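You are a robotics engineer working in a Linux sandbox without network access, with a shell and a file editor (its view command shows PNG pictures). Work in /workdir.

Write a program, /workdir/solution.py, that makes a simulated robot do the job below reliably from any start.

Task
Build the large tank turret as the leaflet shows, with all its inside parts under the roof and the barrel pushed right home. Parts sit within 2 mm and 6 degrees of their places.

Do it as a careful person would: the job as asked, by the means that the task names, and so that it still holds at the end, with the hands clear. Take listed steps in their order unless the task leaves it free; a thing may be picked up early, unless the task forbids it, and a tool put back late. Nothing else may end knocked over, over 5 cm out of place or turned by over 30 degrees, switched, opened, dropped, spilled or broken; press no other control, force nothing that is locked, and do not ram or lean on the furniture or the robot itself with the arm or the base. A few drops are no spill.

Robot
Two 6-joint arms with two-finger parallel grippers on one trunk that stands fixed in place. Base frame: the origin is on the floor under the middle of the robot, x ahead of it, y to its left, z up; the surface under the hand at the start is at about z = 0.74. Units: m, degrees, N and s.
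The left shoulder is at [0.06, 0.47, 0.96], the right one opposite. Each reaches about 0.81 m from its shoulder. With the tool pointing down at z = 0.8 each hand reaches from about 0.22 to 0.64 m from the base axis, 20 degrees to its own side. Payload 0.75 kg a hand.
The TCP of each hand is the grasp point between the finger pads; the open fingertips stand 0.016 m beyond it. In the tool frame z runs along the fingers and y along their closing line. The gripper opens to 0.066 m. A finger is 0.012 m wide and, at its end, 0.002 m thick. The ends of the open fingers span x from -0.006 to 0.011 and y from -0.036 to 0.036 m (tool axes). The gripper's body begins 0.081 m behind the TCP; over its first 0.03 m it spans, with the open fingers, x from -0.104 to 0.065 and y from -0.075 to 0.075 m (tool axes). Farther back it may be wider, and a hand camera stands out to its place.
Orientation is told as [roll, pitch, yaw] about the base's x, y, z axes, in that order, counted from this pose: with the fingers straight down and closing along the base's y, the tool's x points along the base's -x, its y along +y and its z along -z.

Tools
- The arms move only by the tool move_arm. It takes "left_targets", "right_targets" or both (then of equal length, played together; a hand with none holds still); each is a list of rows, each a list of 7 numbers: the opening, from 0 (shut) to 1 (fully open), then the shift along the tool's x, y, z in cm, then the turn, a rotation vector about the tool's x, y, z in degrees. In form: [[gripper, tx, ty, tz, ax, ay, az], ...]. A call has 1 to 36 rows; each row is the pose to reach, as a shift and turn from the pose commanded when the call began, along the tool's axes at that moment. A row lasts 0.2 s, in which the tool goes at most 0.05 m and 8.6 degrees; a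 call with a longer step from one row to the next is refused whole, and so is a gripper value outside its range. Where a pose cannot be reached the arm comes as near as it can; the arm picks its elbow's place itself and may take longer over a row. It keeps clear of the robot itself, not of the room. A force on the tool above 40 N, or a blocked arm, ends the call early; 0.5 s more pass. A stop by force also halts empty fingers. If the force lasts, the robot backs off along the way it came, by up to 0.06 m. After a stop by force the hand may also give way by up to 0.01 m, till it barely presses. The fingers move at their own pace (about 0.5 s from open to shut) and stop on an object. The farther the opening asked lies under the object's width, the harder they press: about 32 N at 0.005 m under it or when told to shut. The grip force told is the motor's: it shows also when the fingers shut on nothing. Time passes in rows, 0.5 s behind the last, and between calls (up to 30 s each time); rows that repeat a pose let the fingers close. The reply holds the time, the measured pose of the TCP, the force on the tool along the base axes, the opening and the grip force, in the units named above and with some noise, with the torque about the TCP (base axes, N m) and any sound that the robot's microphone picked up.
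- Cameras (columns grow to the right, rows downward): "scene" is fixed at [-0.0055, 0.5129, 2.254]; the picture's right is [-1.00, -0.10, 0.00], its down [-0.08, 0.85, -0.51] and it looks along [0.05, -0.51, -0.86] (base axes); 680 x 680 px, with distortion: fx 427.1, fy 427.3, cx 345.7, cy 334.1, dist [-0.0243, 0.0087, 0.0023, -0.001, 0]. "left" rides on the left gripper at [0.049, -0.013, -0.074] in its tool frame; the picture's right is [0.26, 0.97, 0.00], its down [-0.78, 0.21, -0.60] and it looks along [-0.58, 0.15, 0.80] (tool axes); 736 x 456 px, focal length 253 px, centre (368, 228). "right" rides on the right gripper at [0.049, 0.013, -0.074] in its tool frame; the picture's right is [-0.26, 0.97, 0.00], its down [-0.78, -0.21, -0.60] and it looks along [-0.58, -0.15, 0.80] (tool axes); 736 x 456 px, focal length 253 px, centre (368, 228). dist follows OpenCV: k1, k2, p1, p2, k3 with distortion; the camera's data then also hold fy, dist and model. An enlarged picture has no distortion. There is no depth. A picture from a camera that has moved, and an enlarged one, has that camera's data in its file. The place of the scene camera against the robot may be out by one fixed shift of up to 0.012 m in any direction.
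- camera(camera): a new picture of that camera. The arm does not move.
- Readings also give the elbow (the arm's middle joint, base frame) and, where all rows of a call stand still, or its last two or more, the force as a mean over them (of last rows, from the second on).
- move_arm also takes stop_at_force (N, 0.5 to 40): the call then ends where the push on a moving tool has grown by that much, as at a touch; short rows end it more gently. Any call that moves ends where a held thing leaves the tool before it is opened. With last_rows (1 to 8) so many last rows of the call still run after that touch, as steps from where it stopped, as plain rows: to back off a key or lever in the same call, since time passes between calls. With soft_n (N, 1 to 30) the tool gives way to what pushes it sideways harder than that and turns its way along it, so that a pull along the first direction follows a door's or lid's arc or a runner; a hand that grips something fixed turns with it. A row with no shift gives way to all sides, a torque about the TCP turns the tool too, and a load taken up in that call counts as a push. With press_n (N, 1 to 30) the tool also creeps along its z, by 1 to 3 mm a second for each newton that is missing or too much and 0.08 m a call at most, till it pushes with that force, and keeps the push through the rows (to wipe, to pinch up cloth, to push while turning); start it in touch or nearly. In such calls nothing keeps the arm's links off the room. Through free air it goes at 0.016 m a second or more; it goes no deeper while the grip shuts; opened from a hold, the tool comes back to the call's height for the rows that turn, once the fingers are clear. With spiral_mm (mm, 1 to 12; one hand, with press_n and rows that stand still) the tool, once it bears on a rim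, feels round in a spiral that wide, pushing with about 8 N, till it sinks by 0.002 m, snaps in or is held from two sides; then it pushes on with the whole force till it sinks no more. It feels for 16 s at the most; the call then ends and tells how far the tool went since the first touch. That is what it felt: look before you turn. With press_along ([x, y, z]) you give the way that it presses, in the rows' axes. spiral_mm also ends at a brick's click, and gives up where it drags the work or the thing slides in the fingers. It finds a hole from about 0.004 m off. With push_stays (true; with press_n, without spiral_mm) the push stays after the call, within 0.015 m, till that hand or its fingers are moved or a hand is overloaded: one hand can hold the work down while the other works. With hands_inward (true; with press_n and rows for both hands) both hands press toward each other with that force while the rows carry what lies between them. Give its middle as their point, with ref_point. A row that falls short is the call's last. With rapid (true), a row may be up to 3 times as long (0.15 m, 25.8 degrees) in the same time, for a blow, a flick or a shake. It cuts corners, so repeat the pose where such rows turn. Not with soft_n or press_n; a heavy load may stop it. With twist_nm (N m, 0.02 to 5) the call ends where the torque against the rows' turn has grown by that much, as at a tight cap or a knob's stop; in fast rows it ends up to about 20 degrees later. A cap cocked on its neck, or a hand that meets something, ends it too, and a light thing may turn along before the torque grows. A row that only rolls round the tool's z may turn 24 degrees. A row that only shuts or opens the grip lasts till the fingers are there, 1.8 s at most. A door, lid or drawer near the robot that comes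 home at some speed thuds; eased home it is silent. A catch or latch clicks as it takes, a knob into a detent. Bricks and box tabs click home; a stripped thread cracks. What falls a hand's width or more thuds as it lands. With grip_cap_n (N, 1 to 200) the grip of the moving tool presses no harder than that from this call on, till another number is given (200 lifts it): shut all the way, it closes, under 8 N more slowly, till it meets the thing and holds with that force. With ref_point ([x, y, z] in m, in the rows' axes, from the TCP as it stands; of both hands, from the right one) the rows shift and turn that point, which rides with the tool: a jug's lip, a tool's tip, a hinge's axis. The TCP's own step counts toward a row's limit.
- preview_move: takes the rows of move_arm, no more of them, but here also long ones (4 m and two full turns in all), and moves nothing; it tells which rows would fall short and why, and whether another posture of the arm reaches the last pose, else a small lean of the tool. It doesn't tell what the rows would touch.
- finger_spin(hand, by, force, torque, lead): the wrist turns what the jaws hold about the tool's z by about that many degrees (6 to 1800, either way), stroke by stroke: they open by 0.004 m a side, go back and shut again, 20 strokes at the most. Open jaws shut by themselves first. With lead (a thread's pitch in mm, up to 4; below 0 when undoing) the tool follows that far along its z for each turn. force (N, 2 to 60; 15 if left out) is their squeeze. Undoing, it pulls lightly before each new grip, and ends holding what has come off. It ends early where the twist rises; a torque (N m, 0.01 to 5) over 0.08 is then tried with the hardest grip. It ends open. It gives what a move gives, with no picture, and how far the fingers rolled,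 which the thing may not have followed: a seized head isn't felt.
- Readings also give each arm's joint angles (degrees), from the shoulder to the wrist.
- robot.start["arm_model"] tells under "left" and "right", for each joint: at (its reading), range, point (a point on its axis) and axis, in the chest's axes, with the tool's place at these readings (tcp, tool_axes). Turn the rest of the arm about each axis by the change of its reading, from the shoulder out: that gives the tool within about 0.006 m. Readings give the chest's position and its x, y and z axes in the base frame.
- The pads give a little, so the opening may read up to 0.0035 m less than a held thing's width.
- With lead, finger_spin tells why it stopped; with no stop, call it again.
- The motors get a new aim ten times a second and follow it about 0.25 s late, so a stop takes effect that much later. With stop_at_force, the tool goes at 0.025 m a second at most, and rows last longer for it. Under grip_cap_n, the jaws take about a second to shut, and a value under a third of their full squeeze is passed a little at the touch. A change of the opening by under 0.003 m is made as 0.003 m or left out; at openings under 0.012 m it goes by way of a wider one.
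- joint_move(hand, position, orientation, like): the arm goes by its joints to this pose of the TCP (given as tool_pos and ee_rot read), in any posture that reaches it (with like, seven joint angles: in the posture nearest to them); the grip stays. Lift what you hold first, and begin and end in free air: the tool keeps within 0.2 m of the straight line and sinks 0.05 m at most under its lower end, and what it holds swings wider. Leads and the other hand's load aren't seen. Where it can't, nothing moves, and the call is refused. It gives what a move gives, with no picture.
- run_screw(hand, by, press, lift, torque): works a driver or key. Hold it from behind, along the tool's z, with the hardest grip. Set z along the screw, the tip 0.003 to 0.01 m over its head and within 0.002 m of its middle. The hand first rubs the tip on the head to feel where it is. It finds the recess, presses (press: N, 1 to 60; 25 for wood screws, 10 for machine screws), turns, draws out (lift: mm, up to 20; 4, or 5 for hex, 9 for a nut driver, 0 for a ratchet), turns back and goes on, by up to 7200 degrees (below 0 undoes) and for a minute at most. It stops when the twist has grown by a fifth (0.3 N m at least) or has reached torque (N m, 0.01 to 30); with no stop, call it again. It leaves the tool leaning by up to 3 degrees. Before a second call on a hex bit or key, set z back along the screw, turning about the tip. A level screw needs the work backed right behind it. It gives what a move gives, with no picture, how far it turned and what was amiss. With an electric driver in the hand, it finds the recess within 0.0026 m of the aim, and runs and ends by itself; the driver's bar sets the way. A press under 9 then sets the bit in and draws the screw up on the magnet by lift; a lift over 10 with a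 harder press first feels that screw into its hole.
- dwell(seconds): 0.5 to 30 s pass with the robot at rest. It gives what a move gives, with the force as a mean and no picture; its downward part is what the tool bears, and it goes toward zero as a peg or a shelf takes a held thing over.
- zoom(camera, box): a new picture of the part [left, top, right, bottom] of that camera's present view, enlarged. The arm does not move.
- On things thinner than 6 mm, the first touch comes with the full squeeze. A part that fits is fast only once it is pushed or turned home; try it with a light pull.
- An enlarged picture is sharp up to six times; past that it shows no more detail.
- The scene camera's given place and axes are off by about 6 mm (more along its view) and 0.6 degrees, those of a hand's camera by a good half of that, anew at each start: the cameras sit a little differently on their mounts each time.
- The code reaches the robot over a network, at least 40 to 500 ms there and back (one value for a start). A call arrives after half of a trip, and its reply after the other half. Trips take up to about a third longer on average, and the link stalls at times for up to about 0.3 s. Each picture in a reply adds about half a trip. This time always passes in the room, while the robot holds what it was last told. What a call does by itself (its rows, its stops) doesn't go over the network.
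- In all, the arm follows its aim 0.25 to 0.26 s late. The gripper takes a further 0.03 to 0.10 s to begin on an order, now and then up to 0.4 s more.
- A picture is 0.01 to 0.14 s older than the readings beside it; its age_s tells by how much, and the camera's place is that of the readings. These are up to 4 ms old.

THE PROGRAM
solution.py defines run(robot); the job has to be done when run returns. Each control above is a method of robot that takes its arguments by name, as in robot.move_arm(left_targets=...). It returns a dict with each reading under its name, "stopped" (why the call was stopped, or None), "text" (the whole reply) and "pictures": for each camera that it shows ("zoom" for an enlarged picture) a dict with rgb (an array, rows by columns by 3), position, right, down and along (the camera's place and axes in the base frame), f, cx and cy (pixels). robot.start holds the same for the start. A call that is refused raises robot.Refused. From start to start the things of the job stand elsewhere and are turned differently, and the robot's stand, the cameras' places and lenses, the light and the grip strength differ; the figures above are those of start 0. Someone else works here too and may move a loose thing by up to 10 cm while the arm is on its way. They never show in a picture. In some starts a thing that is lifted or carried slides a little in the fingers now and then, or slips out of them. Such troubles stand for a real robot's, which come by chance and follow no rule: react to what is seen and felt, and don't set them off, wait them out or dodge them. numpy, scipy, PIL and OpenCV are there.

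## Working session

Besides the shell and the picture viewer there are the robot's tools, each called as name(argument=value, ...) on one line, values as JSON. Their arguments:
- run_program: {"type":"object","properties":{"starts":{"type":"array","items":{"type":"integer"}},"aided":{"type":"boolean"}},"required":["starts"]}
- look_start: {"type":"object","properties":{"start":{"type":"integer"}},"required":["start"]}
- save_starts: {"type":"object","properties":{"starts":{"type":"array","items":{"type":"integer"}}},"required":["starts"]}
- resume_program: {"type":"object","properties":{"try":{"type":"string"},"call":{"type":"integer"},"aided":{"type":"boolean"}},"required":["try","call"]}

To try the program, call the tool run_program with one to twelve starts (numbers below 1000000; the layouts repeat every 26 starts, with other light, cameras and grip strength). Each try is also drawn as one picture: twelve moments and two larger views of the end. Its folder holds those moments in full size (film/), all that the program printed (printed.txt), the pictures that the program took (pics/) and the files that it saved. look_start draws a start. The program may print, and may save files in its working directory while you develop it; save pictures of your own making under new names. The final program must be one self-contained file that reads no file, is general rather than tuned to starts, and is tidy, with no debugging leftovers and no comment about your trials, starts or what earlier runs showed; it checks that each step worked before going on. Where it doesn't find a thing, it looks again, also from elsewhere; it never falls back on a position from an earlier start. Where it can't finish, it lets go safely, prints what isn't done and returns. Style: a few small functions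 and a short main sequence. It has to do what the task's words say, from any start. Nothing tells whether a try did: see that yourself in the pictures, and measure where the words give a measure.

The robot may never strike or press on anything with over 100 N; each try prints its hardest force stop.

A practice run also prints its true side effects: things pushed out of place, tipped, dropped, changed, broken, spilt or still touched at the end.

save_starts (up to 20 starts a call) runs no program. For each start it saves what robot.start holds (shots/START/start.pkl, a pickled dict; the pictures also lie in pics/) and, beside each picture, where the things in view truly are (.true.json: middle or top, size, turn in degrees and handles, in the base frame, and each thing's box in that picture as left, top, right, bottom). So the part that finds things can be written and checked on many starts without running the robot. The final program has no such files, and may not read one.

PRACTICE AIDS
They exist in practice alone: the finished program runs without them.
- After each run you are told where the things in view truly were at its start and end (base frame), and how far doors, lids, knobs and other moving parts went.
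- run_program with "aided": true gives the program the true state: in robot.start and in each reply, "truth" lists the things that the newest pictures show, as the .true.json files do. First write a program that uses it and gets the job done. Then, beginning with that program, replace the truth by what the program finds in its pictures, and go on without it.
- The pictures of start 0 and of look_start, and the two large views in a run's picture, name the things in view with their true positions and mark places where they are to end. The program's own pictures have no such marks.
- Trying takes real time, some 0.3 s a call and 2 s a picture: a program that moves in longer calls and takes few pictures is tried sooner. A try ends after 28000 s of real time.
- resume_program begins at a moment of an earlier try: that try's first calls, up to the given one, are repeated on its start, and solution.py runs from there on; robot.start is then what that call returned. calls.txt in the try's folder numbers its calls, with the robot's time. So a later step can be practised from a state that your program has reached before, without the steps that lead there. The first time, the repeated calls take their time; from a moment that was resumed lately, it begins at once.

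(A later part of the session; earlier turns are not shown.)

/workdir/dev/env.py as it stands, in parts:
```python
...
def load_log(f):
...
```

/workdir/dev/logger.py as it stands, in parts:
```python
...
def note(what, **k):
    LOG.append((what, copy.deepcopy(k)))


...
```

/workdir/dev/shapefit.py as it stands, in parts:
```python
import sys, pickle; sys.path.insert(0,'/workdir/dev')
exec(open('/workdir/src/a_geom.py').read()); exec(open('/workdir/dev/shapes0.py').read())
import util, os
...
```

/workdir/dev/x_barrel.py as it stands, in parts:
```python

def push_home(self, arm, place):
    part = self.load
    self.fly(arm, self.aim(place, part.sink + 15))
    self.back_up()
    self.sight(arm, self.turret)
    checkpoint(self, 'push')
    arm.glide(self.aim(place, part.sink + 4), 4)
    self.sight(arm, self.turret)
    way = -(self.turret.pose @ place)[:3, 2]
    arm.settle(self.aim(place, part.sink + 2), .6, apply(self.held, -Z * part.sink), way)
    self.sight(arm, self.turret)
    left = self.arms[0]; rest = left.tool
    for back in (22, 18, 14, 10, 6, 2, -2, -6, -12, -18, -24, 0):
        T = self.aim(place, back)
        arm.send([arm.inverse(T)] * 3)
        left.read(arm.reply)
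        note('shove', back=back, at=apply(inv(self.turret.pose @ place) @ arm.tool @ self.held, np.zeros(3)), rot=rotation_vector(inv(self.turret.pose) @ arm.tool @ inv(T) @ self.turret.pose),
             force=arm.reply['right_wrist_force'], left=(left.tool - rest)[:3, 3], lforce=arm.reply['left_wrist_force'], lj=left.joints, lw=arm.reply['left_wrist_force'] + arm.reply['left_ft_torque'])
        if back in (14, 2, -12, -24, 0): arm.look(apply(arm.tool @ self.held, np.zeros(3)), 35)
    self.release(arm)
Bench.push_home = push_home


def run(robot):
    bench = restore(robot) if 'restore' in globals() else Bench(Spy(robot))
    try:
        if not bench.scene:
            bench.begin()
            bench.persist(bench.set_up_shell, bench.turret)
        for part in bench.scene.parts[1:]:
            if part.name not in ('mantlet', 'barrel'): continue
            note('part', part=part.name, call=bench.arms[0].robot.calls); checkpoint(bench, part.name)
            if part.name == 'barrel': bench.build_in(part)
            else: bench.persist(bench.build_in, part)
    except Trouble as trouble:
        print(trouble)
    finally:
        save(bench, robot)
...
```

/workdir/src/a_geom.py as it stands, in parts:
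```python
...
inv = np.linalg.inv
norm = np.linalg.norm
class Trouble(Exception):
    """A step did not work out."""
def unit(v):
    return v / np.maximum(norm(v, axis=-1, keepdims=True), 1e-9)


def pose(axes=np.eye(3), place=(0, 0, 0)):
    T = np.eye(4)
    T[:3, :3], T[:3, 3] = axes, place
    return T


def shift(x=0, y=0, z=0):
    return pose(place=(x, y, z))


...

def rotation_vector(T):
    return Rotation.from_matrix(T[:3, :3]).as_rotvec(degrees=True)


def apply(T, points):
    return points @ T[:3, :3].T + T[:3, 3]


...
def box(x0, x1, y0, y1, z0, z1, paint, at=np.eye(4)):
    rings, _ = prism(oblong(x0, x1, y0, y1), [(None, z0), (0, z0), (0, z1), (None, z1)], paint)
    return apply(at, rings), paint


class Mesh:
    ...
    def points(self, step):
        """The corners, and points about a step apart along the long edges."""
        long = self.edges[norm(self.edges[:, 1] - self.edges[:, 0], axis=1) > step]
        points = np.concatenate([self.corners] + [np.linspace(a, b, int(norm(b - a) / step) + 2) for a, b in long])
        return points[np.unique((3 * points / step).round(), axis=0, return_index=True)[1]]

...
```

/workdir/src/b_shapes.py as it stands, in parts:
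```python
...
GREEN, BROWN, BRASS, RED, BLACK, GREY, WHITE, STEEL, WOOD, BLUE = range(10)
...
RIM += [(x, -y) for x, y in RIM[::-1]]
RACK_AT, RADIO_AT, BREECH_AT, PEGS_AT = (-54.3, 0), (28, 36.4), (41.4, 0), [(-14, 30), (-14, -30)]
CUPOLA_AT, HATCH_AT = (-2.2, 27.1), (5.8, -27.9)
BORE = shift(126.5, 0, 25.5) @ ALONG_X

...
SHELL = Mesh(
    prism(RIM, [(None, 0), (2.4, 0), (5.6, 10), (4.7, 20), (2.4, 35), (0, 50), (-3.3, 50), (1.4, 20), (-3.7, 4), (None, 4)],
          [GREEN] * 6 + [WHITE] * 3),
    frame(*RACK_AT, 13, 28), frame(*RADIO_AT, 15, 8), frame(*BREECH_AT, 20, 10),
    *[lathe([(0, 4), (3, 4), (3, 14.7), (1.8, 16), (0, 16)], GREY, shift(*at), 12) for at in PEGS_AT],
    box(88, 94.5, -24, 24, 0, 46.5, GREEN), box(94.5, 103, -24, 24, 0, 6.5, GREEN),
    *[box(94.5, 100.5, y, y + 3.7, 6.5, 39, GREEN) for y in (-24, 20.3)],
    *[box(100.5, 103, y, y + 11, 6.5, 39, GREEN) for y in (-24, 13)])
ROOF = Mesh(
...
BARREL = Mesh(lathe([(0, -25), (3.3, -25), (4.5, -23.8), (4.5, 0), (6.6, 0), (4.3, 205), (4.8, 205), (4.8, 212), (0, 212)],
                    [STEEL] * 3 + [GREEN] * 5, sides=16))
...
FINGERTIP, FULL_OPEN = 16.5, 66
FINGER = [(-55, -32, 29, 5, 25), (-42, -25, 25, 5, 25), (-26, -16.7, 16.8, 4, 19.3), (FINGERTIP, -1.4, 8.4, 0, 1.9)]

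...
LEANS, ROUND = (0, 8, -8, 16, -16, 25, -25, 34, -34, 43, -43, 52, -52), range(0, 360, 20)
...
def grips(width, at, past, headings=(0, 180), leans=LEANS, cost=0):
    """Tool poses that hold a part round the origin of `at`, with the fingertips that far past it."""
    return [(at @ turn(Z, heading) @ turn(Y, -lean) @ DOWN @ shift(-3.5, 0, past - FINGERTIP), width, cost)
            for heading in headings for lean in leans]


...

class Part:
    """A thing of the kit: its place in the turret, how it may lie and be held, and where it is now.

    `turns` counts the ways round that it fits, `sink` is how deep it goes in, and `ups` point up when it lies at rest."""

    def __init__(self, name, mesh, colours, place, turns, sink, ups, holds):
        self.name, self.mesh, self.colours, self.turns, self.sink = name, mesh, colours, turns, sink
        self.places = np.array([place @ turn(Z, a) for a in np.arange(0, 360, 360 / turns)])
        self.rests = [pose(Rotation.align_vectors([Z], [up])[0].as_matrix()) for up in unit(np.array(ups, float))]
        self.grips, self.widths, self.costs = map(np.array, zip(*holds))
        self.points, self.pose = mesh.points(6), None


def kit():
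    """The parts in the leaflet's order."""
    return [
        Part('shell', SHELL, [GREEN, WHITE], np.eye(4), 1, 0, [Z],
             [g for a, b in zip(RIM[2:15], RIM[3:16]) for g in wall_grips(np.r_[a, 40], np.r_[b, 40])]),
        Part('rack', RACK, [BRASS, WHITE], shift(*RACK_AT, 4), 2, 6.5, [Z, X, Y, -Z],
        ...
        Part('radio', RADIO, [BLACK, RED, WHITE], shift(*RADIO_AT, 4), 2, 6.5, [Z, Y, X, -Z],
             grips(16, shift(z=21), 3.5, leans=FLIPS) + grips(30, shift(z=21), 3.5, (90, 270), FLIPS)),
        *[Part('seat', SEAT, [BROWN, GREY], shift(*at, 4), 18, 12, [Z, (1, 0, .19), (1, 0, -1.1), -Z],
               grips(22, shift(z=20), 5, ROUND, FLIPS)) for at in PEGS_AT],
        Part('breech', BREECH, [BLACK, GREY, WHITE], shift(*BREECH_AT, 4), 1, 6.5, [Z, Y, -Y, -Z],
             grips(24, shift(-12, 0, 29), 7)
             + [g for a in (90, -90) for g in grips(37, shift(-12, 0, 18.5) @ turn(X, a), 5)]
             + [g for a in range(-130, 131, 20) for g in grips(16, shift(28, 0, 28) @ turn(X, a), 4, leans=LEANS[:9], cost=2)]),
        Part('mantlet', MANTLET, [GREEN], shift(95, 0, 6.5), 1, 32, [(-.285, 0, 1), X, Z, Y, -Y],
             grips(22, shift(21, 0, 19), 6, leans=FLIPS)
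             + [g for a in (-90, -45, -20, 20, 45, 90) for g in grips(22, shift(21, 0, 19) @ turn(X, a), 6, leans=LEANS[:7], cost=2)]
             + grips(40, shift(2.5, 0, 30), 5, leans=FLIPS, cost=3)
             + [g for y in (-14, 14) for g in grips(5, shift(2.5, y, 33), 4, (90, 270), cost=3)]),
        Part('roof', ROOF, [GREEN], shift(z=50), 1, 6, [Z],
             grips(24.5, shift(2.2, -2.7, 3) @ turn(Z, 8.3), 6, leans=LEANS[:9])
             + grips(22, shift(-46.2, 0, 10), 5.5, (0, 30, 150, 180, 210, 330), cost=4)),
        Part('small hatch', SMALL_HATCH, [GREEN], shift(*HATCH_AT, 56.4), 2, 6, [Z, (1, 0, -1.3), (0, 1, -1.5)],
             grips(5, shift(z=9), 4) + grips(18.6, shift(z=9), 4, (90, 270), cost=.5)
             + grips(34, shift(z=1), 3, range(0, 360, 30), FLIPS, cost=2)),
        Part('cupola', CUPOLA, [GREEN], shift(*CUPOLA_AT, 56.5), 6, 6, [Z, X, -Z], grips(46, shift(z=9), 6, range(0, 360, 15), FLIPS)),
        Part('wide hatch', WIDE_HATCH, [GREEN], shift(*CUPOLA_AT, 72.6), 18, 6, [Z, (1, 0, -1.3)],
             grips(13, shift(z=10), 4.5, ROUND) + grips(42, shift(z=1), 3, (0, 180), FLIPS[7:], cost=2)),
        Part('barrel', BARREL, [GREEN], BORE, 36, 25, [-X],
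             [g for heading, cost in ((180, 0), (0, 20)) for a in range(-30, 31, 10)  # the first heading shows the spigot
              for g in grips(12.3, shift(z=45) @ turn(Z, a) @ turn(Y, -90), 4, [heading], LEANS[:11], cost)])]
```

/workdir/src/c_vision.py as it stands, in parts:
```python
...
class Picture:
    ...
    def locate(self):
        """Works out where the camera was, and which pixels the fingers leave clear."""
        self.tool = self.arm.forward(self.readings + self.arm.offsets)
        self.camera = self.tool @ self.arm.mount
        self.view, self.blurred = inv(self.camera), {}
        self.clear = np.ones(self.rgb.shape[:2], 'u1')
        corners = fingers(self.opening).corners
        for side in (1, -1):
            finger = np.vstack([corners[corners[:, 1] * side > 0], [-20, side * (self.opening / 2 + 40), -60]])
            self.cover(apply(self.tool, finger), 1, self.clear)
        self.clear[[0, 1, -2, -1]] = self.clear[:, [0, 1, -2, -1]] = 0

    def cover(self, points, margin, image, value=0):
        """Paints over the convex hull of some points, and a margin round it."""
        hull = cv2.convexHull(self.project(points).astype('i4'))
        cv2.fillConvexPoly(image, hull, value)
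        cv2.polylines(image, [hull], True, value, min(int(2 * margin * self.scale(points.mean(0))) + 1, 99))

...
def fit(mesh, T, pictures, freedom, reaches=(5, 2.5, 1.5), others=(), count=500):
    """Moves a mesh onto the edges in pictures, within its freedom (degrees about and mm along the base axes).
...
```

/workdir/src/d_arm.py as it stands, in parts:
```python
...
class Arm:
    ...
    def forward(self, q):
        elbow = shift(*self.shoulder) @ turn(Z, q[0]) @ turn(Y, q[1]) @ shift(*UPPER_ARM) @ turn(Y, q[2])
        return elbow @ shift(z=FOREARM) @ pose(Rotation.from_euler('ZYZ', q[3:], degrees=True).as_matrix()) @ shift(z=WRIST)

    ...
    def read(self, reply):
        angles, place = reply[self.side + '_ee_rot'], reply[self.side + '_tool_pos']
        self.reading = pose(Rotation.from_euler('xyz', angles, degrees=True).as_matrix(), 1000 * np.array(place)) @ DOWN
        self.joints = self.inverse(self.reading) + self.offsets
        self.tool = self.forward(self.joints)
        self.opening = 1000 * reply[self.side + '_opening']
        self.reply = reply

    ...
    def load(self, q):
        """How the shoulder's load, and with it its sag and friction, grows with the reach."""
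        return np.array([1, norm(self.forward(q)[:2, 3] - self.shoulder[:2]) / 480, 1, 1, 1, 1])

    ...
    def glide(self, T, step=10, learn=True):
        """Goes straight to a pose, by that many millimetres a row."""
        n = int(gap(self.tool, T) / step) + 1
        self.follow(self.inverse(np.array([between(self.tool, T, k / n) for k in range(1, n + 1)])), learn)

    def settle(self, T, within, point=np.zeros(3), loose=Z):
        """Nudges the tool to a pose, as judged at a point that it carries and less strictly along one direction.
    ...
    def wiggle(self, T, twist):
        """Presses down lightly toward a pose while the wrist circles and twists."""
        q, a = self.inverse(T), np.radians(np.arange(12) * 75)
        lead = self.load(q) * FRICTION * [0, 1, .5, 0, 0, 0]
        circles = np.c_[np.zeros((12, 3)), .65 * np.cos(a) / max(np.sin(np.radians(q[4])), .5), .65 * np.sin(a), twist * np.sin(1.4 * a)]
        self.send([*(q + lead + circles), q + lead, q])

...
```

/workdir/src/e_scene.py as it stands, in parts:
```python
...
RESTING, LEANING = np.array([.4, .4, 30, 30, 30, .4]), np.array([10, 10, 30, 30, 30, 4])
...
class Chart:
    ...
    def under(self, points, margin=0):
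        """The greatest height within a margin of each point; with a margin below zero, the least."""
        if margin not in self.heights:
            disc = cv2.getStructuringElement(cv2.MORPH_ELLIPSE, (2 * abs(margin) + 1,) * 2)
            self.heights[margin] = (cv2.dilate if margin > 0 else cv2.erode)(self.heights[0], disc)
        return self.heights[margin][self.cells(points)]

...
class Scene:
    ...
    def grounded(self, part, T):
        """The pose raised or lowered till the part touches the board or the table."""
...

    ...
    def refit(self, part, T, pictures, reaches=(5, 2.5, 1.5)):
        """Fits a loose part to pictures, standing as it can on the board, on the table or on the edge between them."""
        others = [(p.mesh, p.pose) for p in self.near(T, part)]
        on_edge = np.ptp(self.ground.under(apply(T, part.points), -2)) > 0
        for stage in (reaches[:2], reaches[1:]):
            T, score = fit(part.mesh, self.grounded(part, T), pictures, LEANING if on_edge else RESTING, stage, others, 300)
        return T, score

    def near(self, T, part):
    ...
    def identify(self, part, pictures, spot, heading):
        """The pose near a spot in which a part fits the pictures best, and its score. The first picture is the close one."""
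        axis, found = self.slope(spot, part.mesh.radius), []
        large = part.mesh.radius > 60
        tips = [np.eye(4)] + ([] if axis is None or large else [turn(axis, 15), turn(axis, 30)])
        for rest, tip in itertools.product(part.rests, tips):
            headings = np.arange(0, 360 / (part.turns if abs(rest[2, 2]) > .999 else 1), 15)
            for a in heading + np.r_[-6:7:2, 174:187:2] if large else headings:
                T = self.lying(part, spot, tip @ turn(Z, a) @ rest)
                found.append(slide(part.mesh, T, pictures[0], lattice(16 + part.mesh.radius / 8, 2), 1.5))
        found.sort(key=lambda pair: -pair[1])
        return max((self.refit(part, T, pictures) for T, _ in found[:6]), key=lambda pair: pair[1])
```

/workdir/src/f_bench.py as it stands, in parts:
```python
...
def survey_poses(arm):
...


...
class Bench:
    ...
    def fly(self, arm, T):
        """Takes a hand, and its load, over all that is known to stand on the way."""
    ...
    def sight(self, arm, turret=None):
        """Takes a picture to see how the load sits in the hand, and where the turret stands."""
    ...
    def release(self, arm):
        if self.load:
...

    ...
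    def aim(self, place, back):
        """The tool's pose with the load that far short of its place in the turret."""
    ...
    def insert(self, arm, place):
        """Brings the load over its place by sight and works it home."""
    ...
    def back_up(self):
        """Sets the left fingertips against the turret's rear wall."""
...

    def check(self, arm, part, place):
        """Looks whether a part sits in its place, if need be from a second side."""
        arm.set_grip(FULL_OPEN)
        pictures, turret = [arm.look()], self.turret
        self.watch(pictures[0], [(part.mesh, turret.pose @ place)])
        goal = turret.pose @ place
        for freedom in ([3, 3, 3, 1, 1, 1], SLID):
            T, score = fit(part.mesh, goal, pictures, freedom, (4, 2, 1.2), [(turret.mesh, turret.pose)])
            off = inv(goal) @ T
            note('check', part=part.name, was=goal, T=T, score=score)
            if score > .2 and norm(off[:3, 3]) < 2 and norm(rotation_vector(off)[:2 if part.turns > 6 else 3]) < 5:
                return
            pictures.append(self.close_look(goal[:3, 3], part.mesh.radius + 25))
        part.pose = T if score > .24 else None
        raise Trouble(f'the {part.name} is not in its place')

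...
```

```bash
cd /workdir; python3 dev/report.py runs/027_start21 mantlet | cut -c1-200 | head -14; python3 dev/report.py runs/027_start2 | sed 's/np.float64//g' | cut -c1-260 | tail -62
```

```text
 part {'part': 'mantlet', 'call': 93}
   plan {'part': 'mantlet', 'total': np.float64(7.5)}
  pick #28 mantlet d[ 0.9  0.1 -0. ] r[ 0.1  0.  -0.1] s0.79 
      n0.4 n0.7
  gripped 33.7/22 miss [-0.4  0.5 -0.7] [-0.3 -0.2  0.1]
   trouble {'text': 'the fingers did not close on the mantlet'}
   plan {'part': 'mantlet', 'total': np.float64(7.5)}
  pick #29 mantlet d[0.2 0.7 0. ] r[ 0.1 -0.   0.2] s0.80 
      n1.9 n1.7 n1.1 n1.4 n0.7
  gripped 33.3/22 miss [-0.6 -0.5  0.7] [ 0.1 -0.  -0.2]
   trouble {'text': 'the fingers did not close on the mantlet'}
   plan {'part': 'mantlet', 'total': np.float64(7.5)}
  pick #30 mantlet d[-0.3 -0.2 -0. ] r[ 0.  -0.   1.4] s0.80 
      n0.3 n1.3 n0.4
   site {'cost': (0.0)}
   plan {'part': 'shell', 'total': (1.8)}
  pick #26 shell d[-0.1 -0.3  1.3] r[-0.4  0.5  0.2] s0.55 
      n1.5 n0.5 n1.3 n1.0
  gripped 6.2/6 miss [ 0.  -0.9 -0.9] [ 0.1 -0.   0.1]
  sight #27 shell d[ 1.7  1.4 -6.3] r[ 3.1 -1.5 -0.1] s0.54 5.8999999999999995
      n0.3 1.3(1.1) 0.5(0.1) 0.4(0.4)
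 part {'part': 'mantlet', 'call': 96}
   plan {'part': 'mantlet', 'total': (8.8)}
  pick #28 mantlet d[ 0.2  0.7 -0.3] r[ 0.1 -0.1 -0.1] s0.57 
      n1.2 n0.9 n1.9 n0.9
  gripped 20.7/22 miss [ 0.2 -0.3 -1.3] [0.3 0.3 0.1]
  sight #29 mantlet d[-0.4  0.2 -0.2] r[ 0. -0. -0.] s0.42 20.7
      n2.0 n2.2 n0.8 1.5(0.9) -0.0(1.4)
   plan {'part': 'mantlet', 'total': (2.6)}
  pick #30 mantlet d[-1.1  1.   0.1] r[-0.1 -0.2  0. ] s0.82 
      n0.9 n0.8
  gripped 21.1/22 miss [1.  0.7 0.6] [-0.2  0.1 -0. ]
  watch #31 d[-0.3 -0.4 -0.7] r[ 0.1  0.2 -0.3] s0.54
  sight #31 mantlet d[ 0.5  1.  -0.2] r[-0.   0.   0.1] s0.61 21.1
      n2.6 n1.5 n0.5
  watch #32 d[-0.  -0.6 -0.1] r[-0. -0.  0.] s0.50
  sight #32 mantlet d[-0.   0.3 -0.1] r[-0.   0.   0.1] s0.65 21.1
      n2.1 n1.8 n0.6 31.3(0.9) w29.0 25.1(0.7) 22.7(1.0) w20.6 18.1(0.4) w15.9 12.0(0.7) 8.4(0.4) 4.0(0.7) 1.6(0.4) w0.9 0.7(1.3) 0.7(1.4)
   insert {'part': 'mantlet', 'short': (0.7)}
  watch #33 d[-0.  -1.6  0.1] r[-0.2  0.1 -0. ] s0.53
  check #33 mantlet d[ 0.6 -0.1 -0.1] r[ 1.2 -1.2  0.3] s0.65 
 part {'part': 'barrel', 'call': 157}
   plan {'part': 'barrel', 'total': (2.2)}
  pick #34 barrel d[ 0.3 -0.9  1.3] r[2.4 0.6 0. ] s0.89 
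      n1.6 n0.8 n0.5
  gripped 11.3/12.3 miss [ 0.4 -0.1 -0.2] [ 0.  -0.3  0. ]
  watch #35 d[-0.3 -0.2  0.1] r[ 0.3 -0.1  0.4] s0.39
      n1.9 n1.0
  watch #36 d[-0.4  1.6 -0.6] r[0.1 0.2 0.3] s0.37
  sight #36 barrel d[-0.7  0.3 -0. ] r[ 0.  -0.  -0.1] s0.71 11.299999999999999
  watch #37 d[0.  0.9 0.2] r[ 0.1 -0.2  0.2] s0.35
  sight #37 barrel d[-0.2  0.1  0. ] r[ 0.  -0.  -0.2] s0.72 11.299999999999999
      n1.1 n0.7 n0.8 n0.9 n1.0 n1.1 n1.7 n0.8
  watch #38 d[-1.3 -0.5  0.1] r[-0.   0.   0.6] s0.33
  sight #38 barrel d[-0.1  0.   0. ] r[ 0.  -0.  -0.1] s0.74 11.299999999999999
   shove {'back': 22, 'at': array([-5.3,  0.2, 21.7]), 'rot': array([ 0.2,  0.4, -0.1]), 'force': [-7.0, -10.3, 1.8], 'left': array([ 1.3, -0.4,  0.8]), 'lforce': [0.3, 1.1, -0.4], 'lj': array([-16.6,  28.1, 109.2, -28.4,  47.2, 113.2]), 'lw': [0.3, 1.1, -0.4,
   shove {'back': 18, 'at': array([-5. ,  0.9, 17.8]), 'rot': array([ 0.1,  0.4, -0. ]), 'force': [-4.8, -8.2, 0.7], 'left': array([ 1.4, -0.4,  0.8]), 'lforce': [0.2, 0.4, 0.6], 'lj': array([-16.6,  28.1, 109.1, -28.4,  47.2, 113.2]), 'lw': [0.2, 0.4, 0.6, 0.
   shove {'back': 14, 'at': array([-5.5,  1.4, 15.1]), 'rot': array([0.1, 0.4, 0. ]), 'force': [-6.6, -11.5, 2.6], 'left': array([ 1.4, -0.4,  0.8]), 'lforce': [0.7, -0.5, 0.2], 'lj': array([-16.6,  28.1, 109.1, -28.4,  47.2, 113.2]), 'lw': [0.7, -0.5, 0.2, 0.
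   shove {'back': 10, 'at': array([-4.7,  1.7, 12. ]), 'rot': array([ 0.1,  0.2, -0.1]), 'force': [-7.8, -12.9, 1.7], 'left': array([ 1.6, -0.1,  0.8]), 'lforce': [-0.2, 0.5, -0.4], 'lj': array([-16.6,  28.1, 109.1, -28.5,  47.2, 113.2]), 'lw': [-0.2, 0.5, -0.
   shove {'back': 6, 'at': array([-3.7,  2.5,  8.7]), 'rot': array([ 0.2,  0.1, -0.1]), 'force': [-7.0, -14.1, 2.4], 'left': array([2.2, 1.1, 0.9]), 'lforce': [0.8, 0.4, 0.4], 'lj': array([-16.4,  28.1, 109.1, -28.4,  47.2, 113.2]), 'lw': [0.8, 0.4, 0.4, 0.01,
   shove {'back': 2, 'at': array([-3.2,  3.4,  4.2]), 'rot': array([ 0.2, -0. , -0.2]), 'force': [-7.5, -13.9, 2.2], 'left': array([2.9, 2.3, 0.9]), 'lforce': [1.1, 1.4, 0.6], 'lj': array([-16.2,  28.1, 109.2, -28.4,  47.1, 113.2]), 'lw': [1.1, 1.4, 0.6, 0.01,
   shove {'back': -2, 'at': array([-3.2,  3.2,  0.4]), 'rot': array([ 0. , -0.2, -0.2]), 'force': [-8.3, -14.1, 1.0], 'left': array([3.1, 2.5, 0.9]), 'lforce': [0.2, 0.9, -0.4], 'lj': array([-16.2,  28.1, 109.1, -28.4,  47.1, 113.2]), 'lw': [0.2, 0.9, -0.4, 0.
   shove {'back': -6, 'at': array([-3. ,  3.6, -3.1]), 'rot': array([-0.1, -0.3, -0.2]), 'force': [-8.7, -16.3, 1.8], 'left': array([3.8, 4. , 0.9]), 'lforce': [1.1, 3.0, -0.2], 'lj': array([-16. ,  28.1, 109.1, -28.2,  47.1, 113.1]), 'lw': [1.1, 3.0, -0.2, 0.
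   shove {'back': -12, 'at': array([-1.7,  4.3, -7. ]), 'rot': array([-0. , -0.7, -0.1]), 'force': [-10.2, -21.1, 3.1], 'left': array([5.5, 7.9, 0.6]), 'lforce': [1.9, 3.9, 0.4], 'lj': array([-15.5,  28. , 109.2, -28. ,  47. , 113.1]), 'lw': [1.9, 3.9, 0.4, 0.
   shove {'back': -18, 'at': array([ -0.1,   5.6, -10.8]), 'rot': array([ 0. , -1.1, -0.4]), 'force': [-11.0, -22.9, 3.3], 'left': array([ 7.1, 11.3,  0.4]), 'lforce': [1.8, 5.5, 0.4], 'lj': array([-15. ,  28.1, 109.2, -27.9,  46.9, 113.3]), 'lw': [1.8, 5.5, 0
   shove {'back': -24, 'at': array([  1.1,   6. , -15.5]), 'rot': array([-0. , -1.3, -0.3]), 'force': [-12.7, -25.1, 4.4], 'left': array([ 9. , 15.7,  0.3]), 'lforce': [2.3, 7.7, 0.7], 'lj': array([-14.5,  28.1, 109.1, -27.5,  46.9, 113.2]), 'lw': [2.3, 7.7, 0
   shove {'back': 0, 'at': array([ 2.2,  3. , -2.5]), 'rot': array([ 0.2,  0.1, -0.3]), 'force': [8.2, 12.9, -2.2], 'left': array([4.2, 3.4, 1. ]), 'lforce': [0.1, 1.9, 0.3], 'lj': array([-16.1,  28.1, 109.1, -28.3,  47. , 113.2]), 'lw': [0.1, 1.9, 0.3, 0.06, 
  watch #44 d[2.8 1.9 0.3] r[-0.   0.   0.3] s0.39
  check #44 barrel d[-1.1  0.3 -0.1] r[ 0.1  0.2 -0.6] s0.81 
```

```bash
cd /workdir && python3 dev/view.py runs/027_start2 60 36 38 39 40 42 44; python3 - <<'E'
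import sys; sys.path.insert(0,'/workdir/dev')
from env import *
arms,pics,notes,B=load_log('/workdir/runs/027_start2')
print([k for w,k,i in notes if w=='said'])
for i in range(33,45):
    print(i,[(n,x['centre'],x['yaw'],x['tilt'],x['foot_top_z']) for n,x in pics[i].truth if n in('barrel','mantlet')])
E
```

```text
[]
33 [('mantlet', [0.348, 0.093, 0.775], -110.0, 1, [0.755, 0.794]), ('barrel', [0.339, -0.164, 0.754], 107.0, 1, [0.746, 0.761])]
34 [('mantlet', [0.348, 0.093, 0.775], -110.0, 1, [0.755, 0.794]), ('barrel', [0.339, -0.164, 0.754], 107.0, 1, [0.746, 0.761])]
35 [('mantlet', [0.348, 0.093, 0.775], -110.0, 1, [0.755, 0.794]), ('barrel', [0.296, -0.047, 0.773], -110.0, 4, [0.762, 0.783])]
36 [('mantlet', [0.348, 0.092, 0.775], -110.0, 1, [0.755, 0.794]), ('barrel', [0.296, -0.047, 0.773], -110.0, 4, [0.762, 0.783])]
37 [('mantlet', [0.348, 0.092, 0.775], -110.0, 1, [0.755, 0.794]), ('barrel', [0.303, -0.035, 0.772], -109.0, 4, [0.76, 0.783])]
38 [('mantlet', [0.348, 0.092, 0.775], -110.0, 0, [0.756, 0.794]), ('barrel', [0.305, -0.033, 0.77], -109.0, 5, [0.757, 0.783])]
39 [('mantlet', [0.349, 0.092, 0.781], -109.0, 2, [0.762, 0.801]), ('barrel', [0.31, -0.024, 0.776], -108.0, 5, [0.764, 0.788])]
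40 [('mantlet', [0.352, 0.094, 0.779], -109.0, 1, [0.76, 0.798]), ('barrel', [0.315, -0.014, 0.775], -109.0, 4, [0.764, 0.786])]
41 [('mantlet', [0.355, 0.1, 0.777], -108.0, 0, [0.758, 0.796]), ('barrel', [0.32, -0.004, 0.775], -109.0, 3, [0.766, 0.784])]
42 [('mantlet', [0.36, 0.108, 0.775], -108.0, 1, [0.756, 0.795]), ('barrel', [0.326, 0.004, 0.772], -108.0, 3, [0.762, 0.782])]
43 [('mantlet', [0.353, 0.095, 0.775], -108.0, 2, [0.755, 0.794]), ('barrel', [0.318, -0.008, 0.768], -108.0, 4, [0.754, 0.782])]
44 [('mantlet', [0.352, 0.095, 0.775], -109.0, 1, [0.755, 0.794]), ('barrel', [0.317, -0.009, 0.769], -109.0, 10, [0.755, 0.783])]
```

View /workdir/pics/sheet.png

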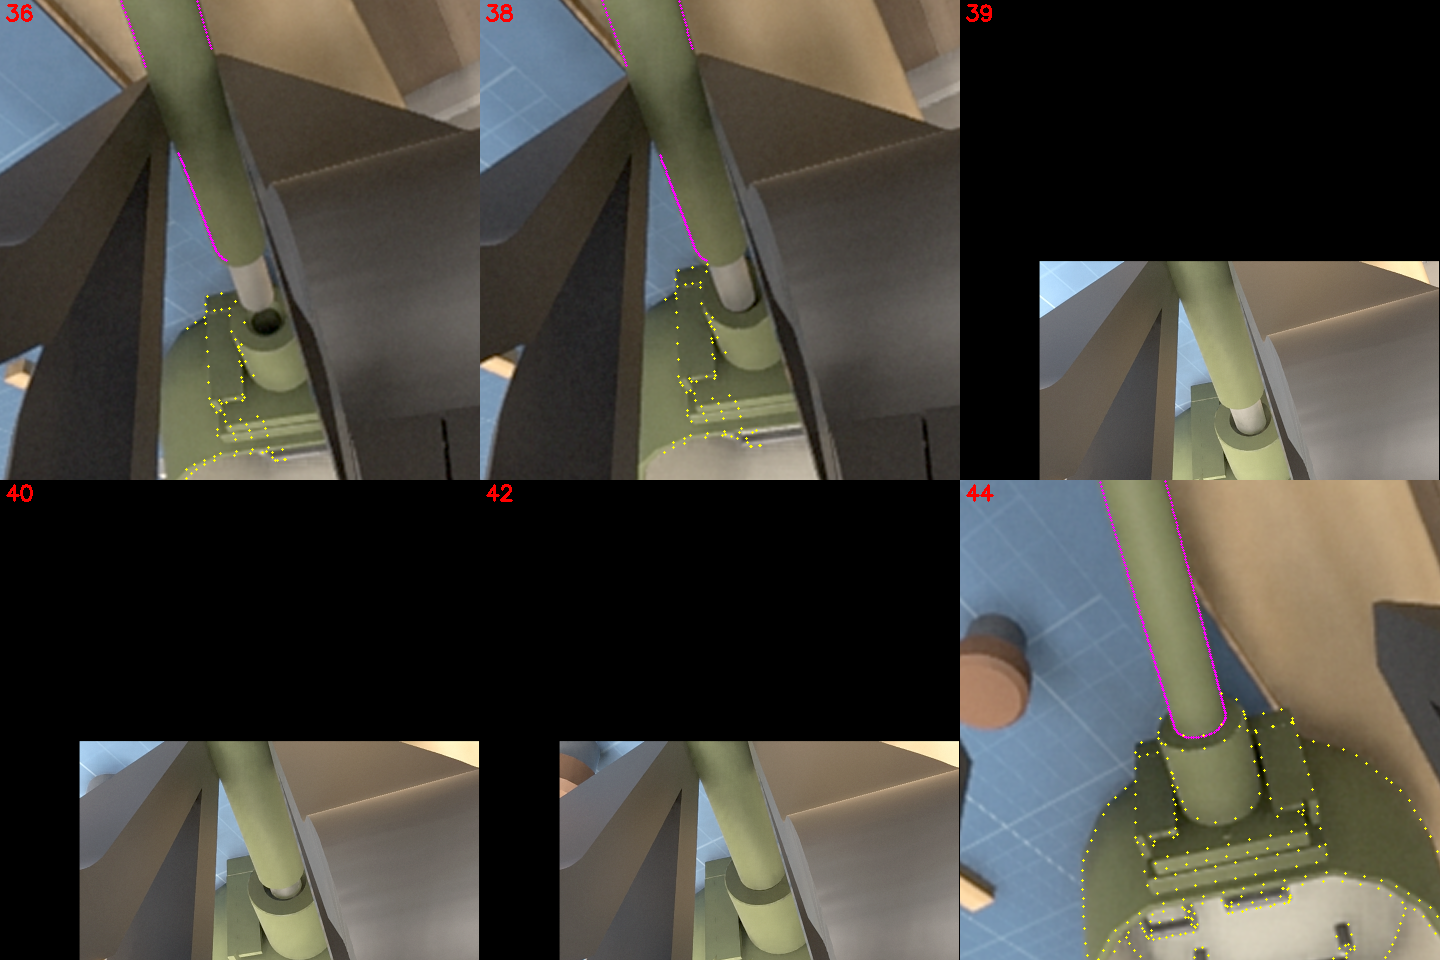

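```bash
cd /workdir && python3 - <<'E'
import sys; sys.path.insert(0,'/workdir/dev')
from env import *
arms,pics,notes,B=load_log('/workdir/runs/027_start2'); a=arms[1]
on=False
for w,k,i in notes:
    if w=='pick' and k['part']=='barrel': on=True; print('was',k['was'][:3,2],apply(k['was'],BARREL.middle),'T',k['T'][:3,2],apply(k['T'],BARREL.middle))
    if not on: continue
    if w=='sight': print('sight',i,k['T'][:3,2].round(3),apply(k['T'],BARREL.middle),'tip',apply(k['T'],-25*Z))
    if w=='sent' and k['side']=='right' and i>=37:
        T=a.forward(k['joints']); q=k['joints']; W=np.array(k['wrench'])
        J=np.array([np.r_[(a.forward(q+.01*e)-T)[:3,3]/1000/np.radians(.01),rotation_vector(a.forward(q+.01*e)@inv(T))/.01] for e in np.eye(6)])
        print(i,T[:3,3].round(1),'q',q.round(0),'lag',(k['command']-k['sag']-q),'tau',J@W)
    if w=='shove' and k['back']<3:
        q=k['lj']; L=arms[0]; T=L.forward(q); J=np.array([np.r_[(L.forward(q+.01*e)-T)[:3,3]/1000/np.radians(.01),rotation_vector(L.forward(q+.01*e)@inv(T))/.01] for e in np.eye(6)])
        print('      left',q,J@np.array(k['lw']))
E
```

```text
was [-0.29  0.96 -0.02] [ 337.36 -164.91  754.15] T [-0.29  0.96  0.03] [ 337.68 -165.82  755.49]
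sight 36 [-0.35 -0.94  0.01] [294.09 -47.71 774.41] tip [335.24  63.42 773.67]
sight 37 [-0.33 -0.94 -0.  ] [300.94 -35.31 773.62] tip [340.42  76.42 774.02]
37 [318.7  10.4 785.6] q [ 61.  45.  74.   2.  53. -11.] lag [ 0.02  0.06  0.01  0.17 -0.38  0.12] tau [ 0.46  0.82  0.59  0.09  0.22 -0.03]
37 [319.1  10.3 785.8] q [ 61.  45.  74.   2.  53. -11.] lag [ 0.02 -0.    0.06  0.09 -0.23 -0.07] tau [-0.18  0.9   1.71  0.11  0.96  0.15]
37 [318.7  10.7 786.1] q [ 61.  45.  74.   2.  53. -11.] lag [-0.02  0.05 -0.05  0.05  0.08  0.08] tau [ 0.01  0.54  0.03  0.07 -0.21  0.01]
37 [318.6  10.8 786.2] q [ 61.  45.  74.   2.  53. -11.] lag [-0.02  0.    0.01  0.   -0.02  0.13] tau [-0.62  0.45 -0.17 -0.13 -0.36  0.03]
37 [318.6  10.9 786.4] q [ 61.  45.  74.   2.  53. -11.] lag [-0.01  0.    0.03  0.01 -0.04  0.22] tau [-0.85  0.52  0.15 -0.2  -0.11  0.03]
37 [319.3  10.4 786.6] q [ 61.  45.  74.   1.  53. -10.] lag [-0.01  0.02  0.01  0.35 -0.04 -0.39] tau [-0.33  0.62  0.49 -0.08  0.07 -0.04]
37 [319.5  12.4 785.6] q [ 61.  45.  74.   2.  52. -11.] lag [-0.01 -0.05  0.18  0.06  0.02 -0.07] tau [ 0.12 -0.16 -1.27  0.06 -0.84 -0.03]
sight 38 [-0.33 -0.94 -0.01] [302.9  -33.08 771.92] tip [342.29  78.68 773.37]
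38 [320.7  15.7 790.6] q [ 61.  45.  72.   2.  54. -11.] lag [-0.13  0.75 -0.46  0.17  0.15 -0.3 ] tau [0.65 1.06 3.6  0.16 2.35 0.06]
38 [322.6  19.2 790.5] q [ 61.  46.  71.   2.  54. -11.] lag [-0.03  0.72 -0.43  0.07  0.12 -0.09] tau [ 0.21  1.11  2.85 -0.01  1.75 -0.02]
38 [323.9  21.6 791.1] q [ 61.  47.  70.   2.  55. -11.] lag [ 0.04  1.01 -0.88  0.08  0.28  0.02] tau [ 0.26  0.72  3.54 -0.    2.48 -0.05]
39 [325.3  24.4 790.5] q [ 61.  48.  68.   2.  56. -11.] lag [ 0.1   0.97 -0.94  0.05  0.15  0.03] tau [ 0.5   1.54  4.37  0.11  2.88 -0.05]
39 [327.3  27.4 789.7] q [ 61.  48.  67.   2.  57. -11.] lag [ 0.15  0.96 -1.06  0.22  0.23 -0.08] tau [-0.23  1.24  4.31 -0.1   2.96 -0.05]
39 [329.5  31.3 789.5] q [ 61.  49.  65.   2.  58. -11.] lag [ 0.24  0.74 -0.68  0.18 -0.06 -0.07] tau [ 0.12  1.43  4.38 -0.05  3.05 -0.1 ]
      left [-16.23  28.06 109.17 -28.37  47.09 113.15] [ 0.69 -0.24 -0.28  0.14 -0.11 -0.03]
40 [330.6  35.  789.6] q [ 61.  50.  63.   2.  59. -11.] lag [ 0.27  0.63 -0.41  0.05 -0.45  0.02] tau [0.33 2.19 4.83 0.02 3.19 0.04]
      left [-16.2   28.07 109.13 -28.36  47.11 113.17] [ 0.39  0.25  0.18  0.11  0.01 -0.06]
40 [332.1  38.2 789.6] q [ 61.  51.  61.   2.  60. -11.] lag [ 0.34  0.63 -0.43 -0.02 -0.56  0.14] tau [-0.04  2.06  5.15 -0.04  3.56  0.03]
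      left [-16.01  28.07 109.1  -28.2   47.13 113.13] [ 1.3   0.17  0.07  0.38 -0.14 -0.06]
40 [334.3  41.7 788.6] q [ 61.  53.  59.   2.  61. -11.] lag [ 0.44  0.74 -0.83  0.07 -0.58  0.28] tau [-0.51  2.07  6.08 -0.17  4.42 -0.05]
      left [-15.48  28.04 109.17 -28.    46.97 113.13] [ 1.83 -0.15 -0.26  0.41 -0.3  -0.13]
41 [336.9  44.9 787.6] q [ 61.  54.  56.   1.  63. -11.] lag [ 0.55  0.82 -1.18  0.22 -0.7   0.09] tau [-0.59  2.33  6.5  -0.18  4.84 -0.07]
      left [-14.99  28.06 109.15 -27.88  46.93 113.32] [ 2.37 -0.08 -0.08  0.65 -0.32 -0.1 ]
41 [339.   49.3 786.6] q [ 61.  55.  53.   1.  65. -11.] lag [ 0.64  0.85 -1.43  0.17 -0.71  0.26] tau [-0.42  2.21  6.84 -0.19  5.4   0.01]
      left [-14.46  28.05 109.12 -27.46  46.89 113.15] [ 3.26 -0.18 -0.12  0.96 -0.44 -0.11]
42 [332.1  37.5 784. ] q [ 61.  51.  62.   2.  58. -11.] lag [ 0.2  -0.72  1.06  0.22 -0.22 -0.18] tau [-0.72 -1.28 -4.03 -0.18 -2.82  0.06]
      left [-16.06  28.05 109.11 -28.3   46.97 113.24] [ 0.73 -0.15  0.01  0.29 -0.17  0.01]
43 [332.1  37.2 783.1] q [ 61.  51.  62.   2.  58. -11.] lag [ 0.03  0.03 -0.26 -0.05  0.32  0.09] tau [ 0.27  0.59  0.23  0.11 -0.07  0.02]
43 [332.4  37.8 794.2] q [ 61.  50.  62.   2.  60. -11.] lag [ 0.   -0.22  0.27 -0.02 -0.05 -0.11] tau [-0.01  0.67 -0.38 -0.04 -0.64  0.05]
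43 [331.6  36.7 835.8] q [ 61.  47.  60.   1.  65. -10.] lag [-0.04  0.18 -0.41  0.13  0.11 -0.17] tau [-0.43  1.24  1.23 -0.09  0.5   0.01]
43 [332.1  37.6 836.1] q [ 61.  47.  60.   1.  64. -11.] lag [ 0.01  0.01  0.01 -0.07  0.27  0.07] tau [-0.18 -0.74 -2.66 -0.01 -1.96 -0.  ]
```

```bash
cd /workdir && python3 - <<'E'
s=open('src/b_shapes.py').read()
s=s.replace("""box(94.5, 103, -24, 24, 0, 6.5, GREEN),
    *[box(94.5, 100.5, y, y + 3.7, 6.5, 39, GREEN) for y in (-24, 20.3)],
    *[box(100.5, 103, y, y + 11, 6.5, 39, GREEN) for y in (-24, 13)])""","""box(94.5, 103, -24, 24, 0, 7.5, GREEN),
    *[box(94.5, 100.5, y, y + 3.7, 7.5, 39, GREEN) for y in (-24, 20.3)],
    *[box(100.5, 103, y, y + 11, 7.5, 39, GREEN) for y in (-24, 13)])""")
s=s.replace("BORE = shift(126.5, 0, 25.5)","BORE = shift(126.5, 0, 26.5)").replace("shift(95, 0, 6.5)","shift(95, 0, 7.5)")
s=s.replace("FINGER = [(-55, -32, 29, 5, 25), (-42, -25, 25, 5, 25),","FINGER = [(-55, -32, 29, 6.5, 25), (-42, -25, 25, 6, 25),")
s=s.replace('''class Part:
''','''def closes_freely(points, grip, width):
    """Whether the fingers come down to that width without meeting any of a part's points."""
    x, y, z = apply(inv(grip), points).T
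    back, front, inner = (np.interp(z, np.array(FINGER)[:, 0], edge) for edge in np.array(FINGER)[:, 1:4].T)
    return not ((z < FINGERTIP + 1) & (x > back - 1.5) & (x < front + 1.5) & (np.abs(y) > width / 2 + inner + 1.2)).any()


class Part:
''')
s=s.replace("""        self.grips, self.widths, self.costs = map(np.array, zip(*holds))
""","""        fine = mesh.points(2)
        holds = [hold for hold in holds if mesh is SHELL or closes_freely(fine, *hold[:2])]
        self.grips, self.widths, self.costs = map(np.array, zip(*holds))
""")
s=s.replace("BORE, 36, 25, [-X],","BORE, 36, 25, [(-1, 0, -.01)],")
open('src/b_shapes.py','w').write(s)
s=open('src/c_vision.py').read()
s=s.replace("self.cover(apply(self.tool, finger), 1, self.clear)","self.cover(apply(self.tool, finger), .5, self.clear)")
open('src/c_vision.py','w').write(s)
E
python3 - <<'E'
import sys; sys.path.insert(0,'/workdir/dev')
from env import *
import env
new=kit(); env.closes_freely=lambda *a: True; old=kit()
for p,o in zip(new,old):
    print(p.name,len(p.grips),len(o.grips))
    keep=[any(np.allclose(g,h) for h in p.grips) for g in o.grips]
    line=''
    for w in np.unique(o.widths):
        idx=np.flatnonzero(o.widths==w)[:52]
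        line+=f' w{w}: '+''.join('+' if keep[k] else '.' for k in idx)
    print('   ',line)
print(new[-1].rests[0])
E
```

```text
shell 338 338
     w6: ++++++++++++++++++++++++++++++++++++++++++++++++++++
rack 76 76
     w25.5: ++++++++++++++++++++++++++ w56.0: ++++++++++++++++++++++++++++++++++++++++++++++++++
radio 100 100
     w16: ++++++++++++++++++++++++++++++++++++++++++++++++++ w30: ++++++++++++++++++++++++++++++++++++++++++++++++++
seat 450 450
     w22: ++++++++++++++++++++++++++++++++++++++++++++++++++++
seat 450 450
     w22: ++++++++++++++++++++++++++++++++++++++++++++++++++++
breech 192 330
     w16: ....+.+.+.....+.+.....+.+.......+.....+.+.+.+.....+. w24: ++++++++++++++++++++++++++ w37: ++++++++++++++++++++++++++++++++++++++++++++++++++++
mantlet 187 236
     w5: ++++++++++++.++++++++++++++++++++++++++++++++++++++. w22: +++.+.+.+.+.+.+.+.+.+.+++++.+.+.+.+.+.+.+.+.+.+.++++ w40: ++++++++++++++++++++++++++++++++++++++++++++++++++
roof 3 96
     w22.0: +............+.........................+............ w24.5: ..................
small hatch 312 352
     w5.0: +++..........+++.......... w18.6: +++..........+++.......... w34.0: ++++++++++++++++++++++++++++++++++++++++++++++++++++
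cupola 600 600
     w46: ++++++++++++++++++++++++++++++++++++++++++++++++++++
wide hatch 102 270
     w13: +++++........+++..........+++..........+++++........ w42: ++++++++++++++++++++++++++++++++++++
barrel 154 154
     w12.3: ++++++++++++++++++++++++++++++++++++++++++++++++++++
[[-0.01  0.    1.    0.  ]
 [ 0.    1.    0.    0.  ]
 [-1.    0.   -0.01  0.  ]
 [ 0.    0.    0.    1.  ]]
```

```bash
cd /workdir && python3 - <<'E'
s=open('src/b_shapes.py').read()
s=s.replace("(z < FINGERTIP + 1) & (x > back - 1.5) & (x < front + 1.5)","(z < FINGERTIP + .3) & (x > back - 1.2) & (x < front + 1.2)")
s=s.replace("if mesh is SHELL or closes_freely","if mesh.radius > LARGE or closes_freely")
s=s.replace("RACK_AT, RADIO_AT, BREECH_AT, PEGS_AT =","LARGE = 60\nRACK_AT, RADIO_AT, BREECH_AT, PEGS_AT =")
s=s.replace("""grips(5, shift(z=9), 4) + grips(18.6, shift(z=9), 4, (90, 270), cost=.5)
""","""grips(5, shift(z=9), 4) + grips(18.6, shift(z=9), 4, (90, 270), cost=.5) + grips(5, shift(z=10.5), 3.5, cost=1)
""")
s=s.replace("""grips(13, shift(z=10), 4.5, ROUND) + grips(42""","""grips(13, shift(z=10), 4.5, ROUND) + grips(13, shift(z=11.5), 4, ROUND, cost=1)
             + grips(42""")
open('src/b_shapes.py','w').write(s)
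s=open('src/e_scene.py').read()
s=s.replace("part.mesh.radius > 60","part.mesh.radius > LARGE")
s=s.replace('''        on_edge = np.ptp(self.ground.under(apply(T, part.points), -2)) > 0
        for stage in (reaches[:2], reaches[1:]):
            T, score = fit(part.mesh, self.grounded(part, T), pictures, LEANING if on_edge else RESTING, stage, others, 300)
        return T, score
''','''
        def fitted(P, freedom):
            for stage in (reaches[:2], reaches[1:]):
                P, score = fit(part.mesh, self.grounded(part, P), pictures, freedom, stage, others, 300)
            return P, score

        flat = fitted(part.laid_flat(T), RESTING)
        if np.ptp(self.ground.under(apply(T, part.points), -2)) == 0 and flat[1] > .4:
            return flat
        leaning = fitted(T, LEANING)
        return leaning if leaning[1] > 1.1 * flat[1] else flat
''')
open('src/e_scene.py','w').write(s)
s=open('src/b_shapes.py').read()
s=s.replace('''        self.points, self.pose = mesh.points(6), None
''','''        self.points, self.pose = mesh.points(6), None

    def laid_flat(self, T):
        """The pose in which the part would lie on level ground that is nearest to a given one."""
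        ups = np.array([(T @ inv(self.places[0]) @ place @ inv(rest))[:3, 2] for place in self.places for rest in self.rests])
        middle = shift(*apply(T, self.mesh.middle))
        return middle @ upright(ups[ups[:, 2].argmax()]) @ inv(middle) @ T
''')
s=s.replace("[pose(Rotation.align_vectors([Z], [up])[0].as_matrix()) for up in unit(np.array(ups, float))]","[upright(up) for up in unit(np.array(ups, float))]")
open('src/b_shapes.py','w').write(s)
s=open('src/a_geom.py').read()
s=s.replace('''def rotation_vector(T):''','''def upright(up):
    """The least turn that makes a direction point up."""
    return pose(Rotation.align_vectors([Z], [up])[0].as_matrix())


def rotation_vector(T):''')
open('src/a_geom.py','w').write(s)

s=open('src/f_bench.py').read()
s=s.replace('''    def check(self, arm, part, place):''','''    def push_home(self, arm, place):
        """Slides the barrel into the mantlet, till the left hand behind the turret gives way."""
        left, sink = self.arms[0], self.load.sink
        start = inv(self.turret.pose @ place) @ arm.tool @ self.held
        if start[2, 3] > sink or norm(start[:2, 3]) > 8:
            self.fly(arm, self.aim(place, sink + 15))
        self.back_up()
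        for _ in range(4):
            self.sight(arm, self.turret)
            arm.glide(self.aim(place, sink + 5), 3)
            self.sight(arm, self.turret)
            way = -(self.turret.pose @ place)[:3, 2]
            arm.settle(self.aim(place, sink + 2), .7, apply(self.held, -sink * Z), way)
            rest, back, given = left.tool, sink, 0
            while given < 9 and back > -25:
                back -= 4
                T = shift(z=-1.5 * (back < 5)) @ self.aim(place, back)  # keeps the mantlet down in its slot
                arm.glide(T, 2, learn=False)
                if given > 1.5:
                    arm.wiggle(T, .7)
                left.read(arm.reply)
                given = (left.tool - rest)[:3, 3] @ way
                short = given + back + (T - arm.tool)[:3, 3] @ way
                note('shove', back=back, given=given, short=short, off=(arm.tool - T)[:3, 3])
            if short < 3:
                break
            arm.glide(self.aim(place, sink + 12), 3, learn=False)
            left.glide(rest, 3)
        left.glide(shift(*8 * way) @ left.tool, 3, learn=False)
        left.glide(shift(z=60) @ left.tool)
        self.fly(left, survey_poses(left)[0], park=False)
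        if short >= 3:
            raise Trouble('the barrel does not go in')
        self.turret.pose = shift(*given * way) @ self.turret.pose
        self.release(arm)

    def check(self, arm, part, place):''')
open('src/f_bench.py','w').write(s)
E
grep -n "self.busy\|self.load" src/f_bench.py
```

```text
33:        self.scene = self.busy = self.load = self.held = None  # the busy arm holds the load, in the pose `held`
37:        if self.busy not in (arm, None):
38:            self.fly(self.busy, survey_poses(self.busy)[0])
39:        self.busy = arm
46:        chart, points = self.scene.chart(self.load), hand_points(arm.opening)
47:        if self.load:
48:            points = np.r_[points, apply(self.held, self.load.points)]
73:        arm = min(self.arms, key=lambda a: norm(point - a.shoulder) - 30 * (a is self.busy))
122:        self.load, self.held = part, inv(grip @ motion(np.r_[rotation_vector(miss) * Y, miss[:3, 3] * (X + Z)]))
127:        part, picture, others = self.load, arm.look(), []
150:        if self.load:
151:            self.load.pose, self.load = arm.tool @ self.held, None
181:        part = self.load
198:        arm, load = self.arms[0], self.load
199:        self.busy = self.load = None
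206:        self.busy, self.load = self.arms[1], load
210:        left, sink = self.arms[0], self.load.sink
279:        for arm in sorted(self.arms, key=lambda a: a is not self.busy):
280:            if self.load:
283:                    self.load.pose = self.load = None
284:            if not self.load and arm.grip == 0:
286:            self.busy = None
289:            if self.load:
290:                self.put_down(arm, self.load.pose, look=False)
```

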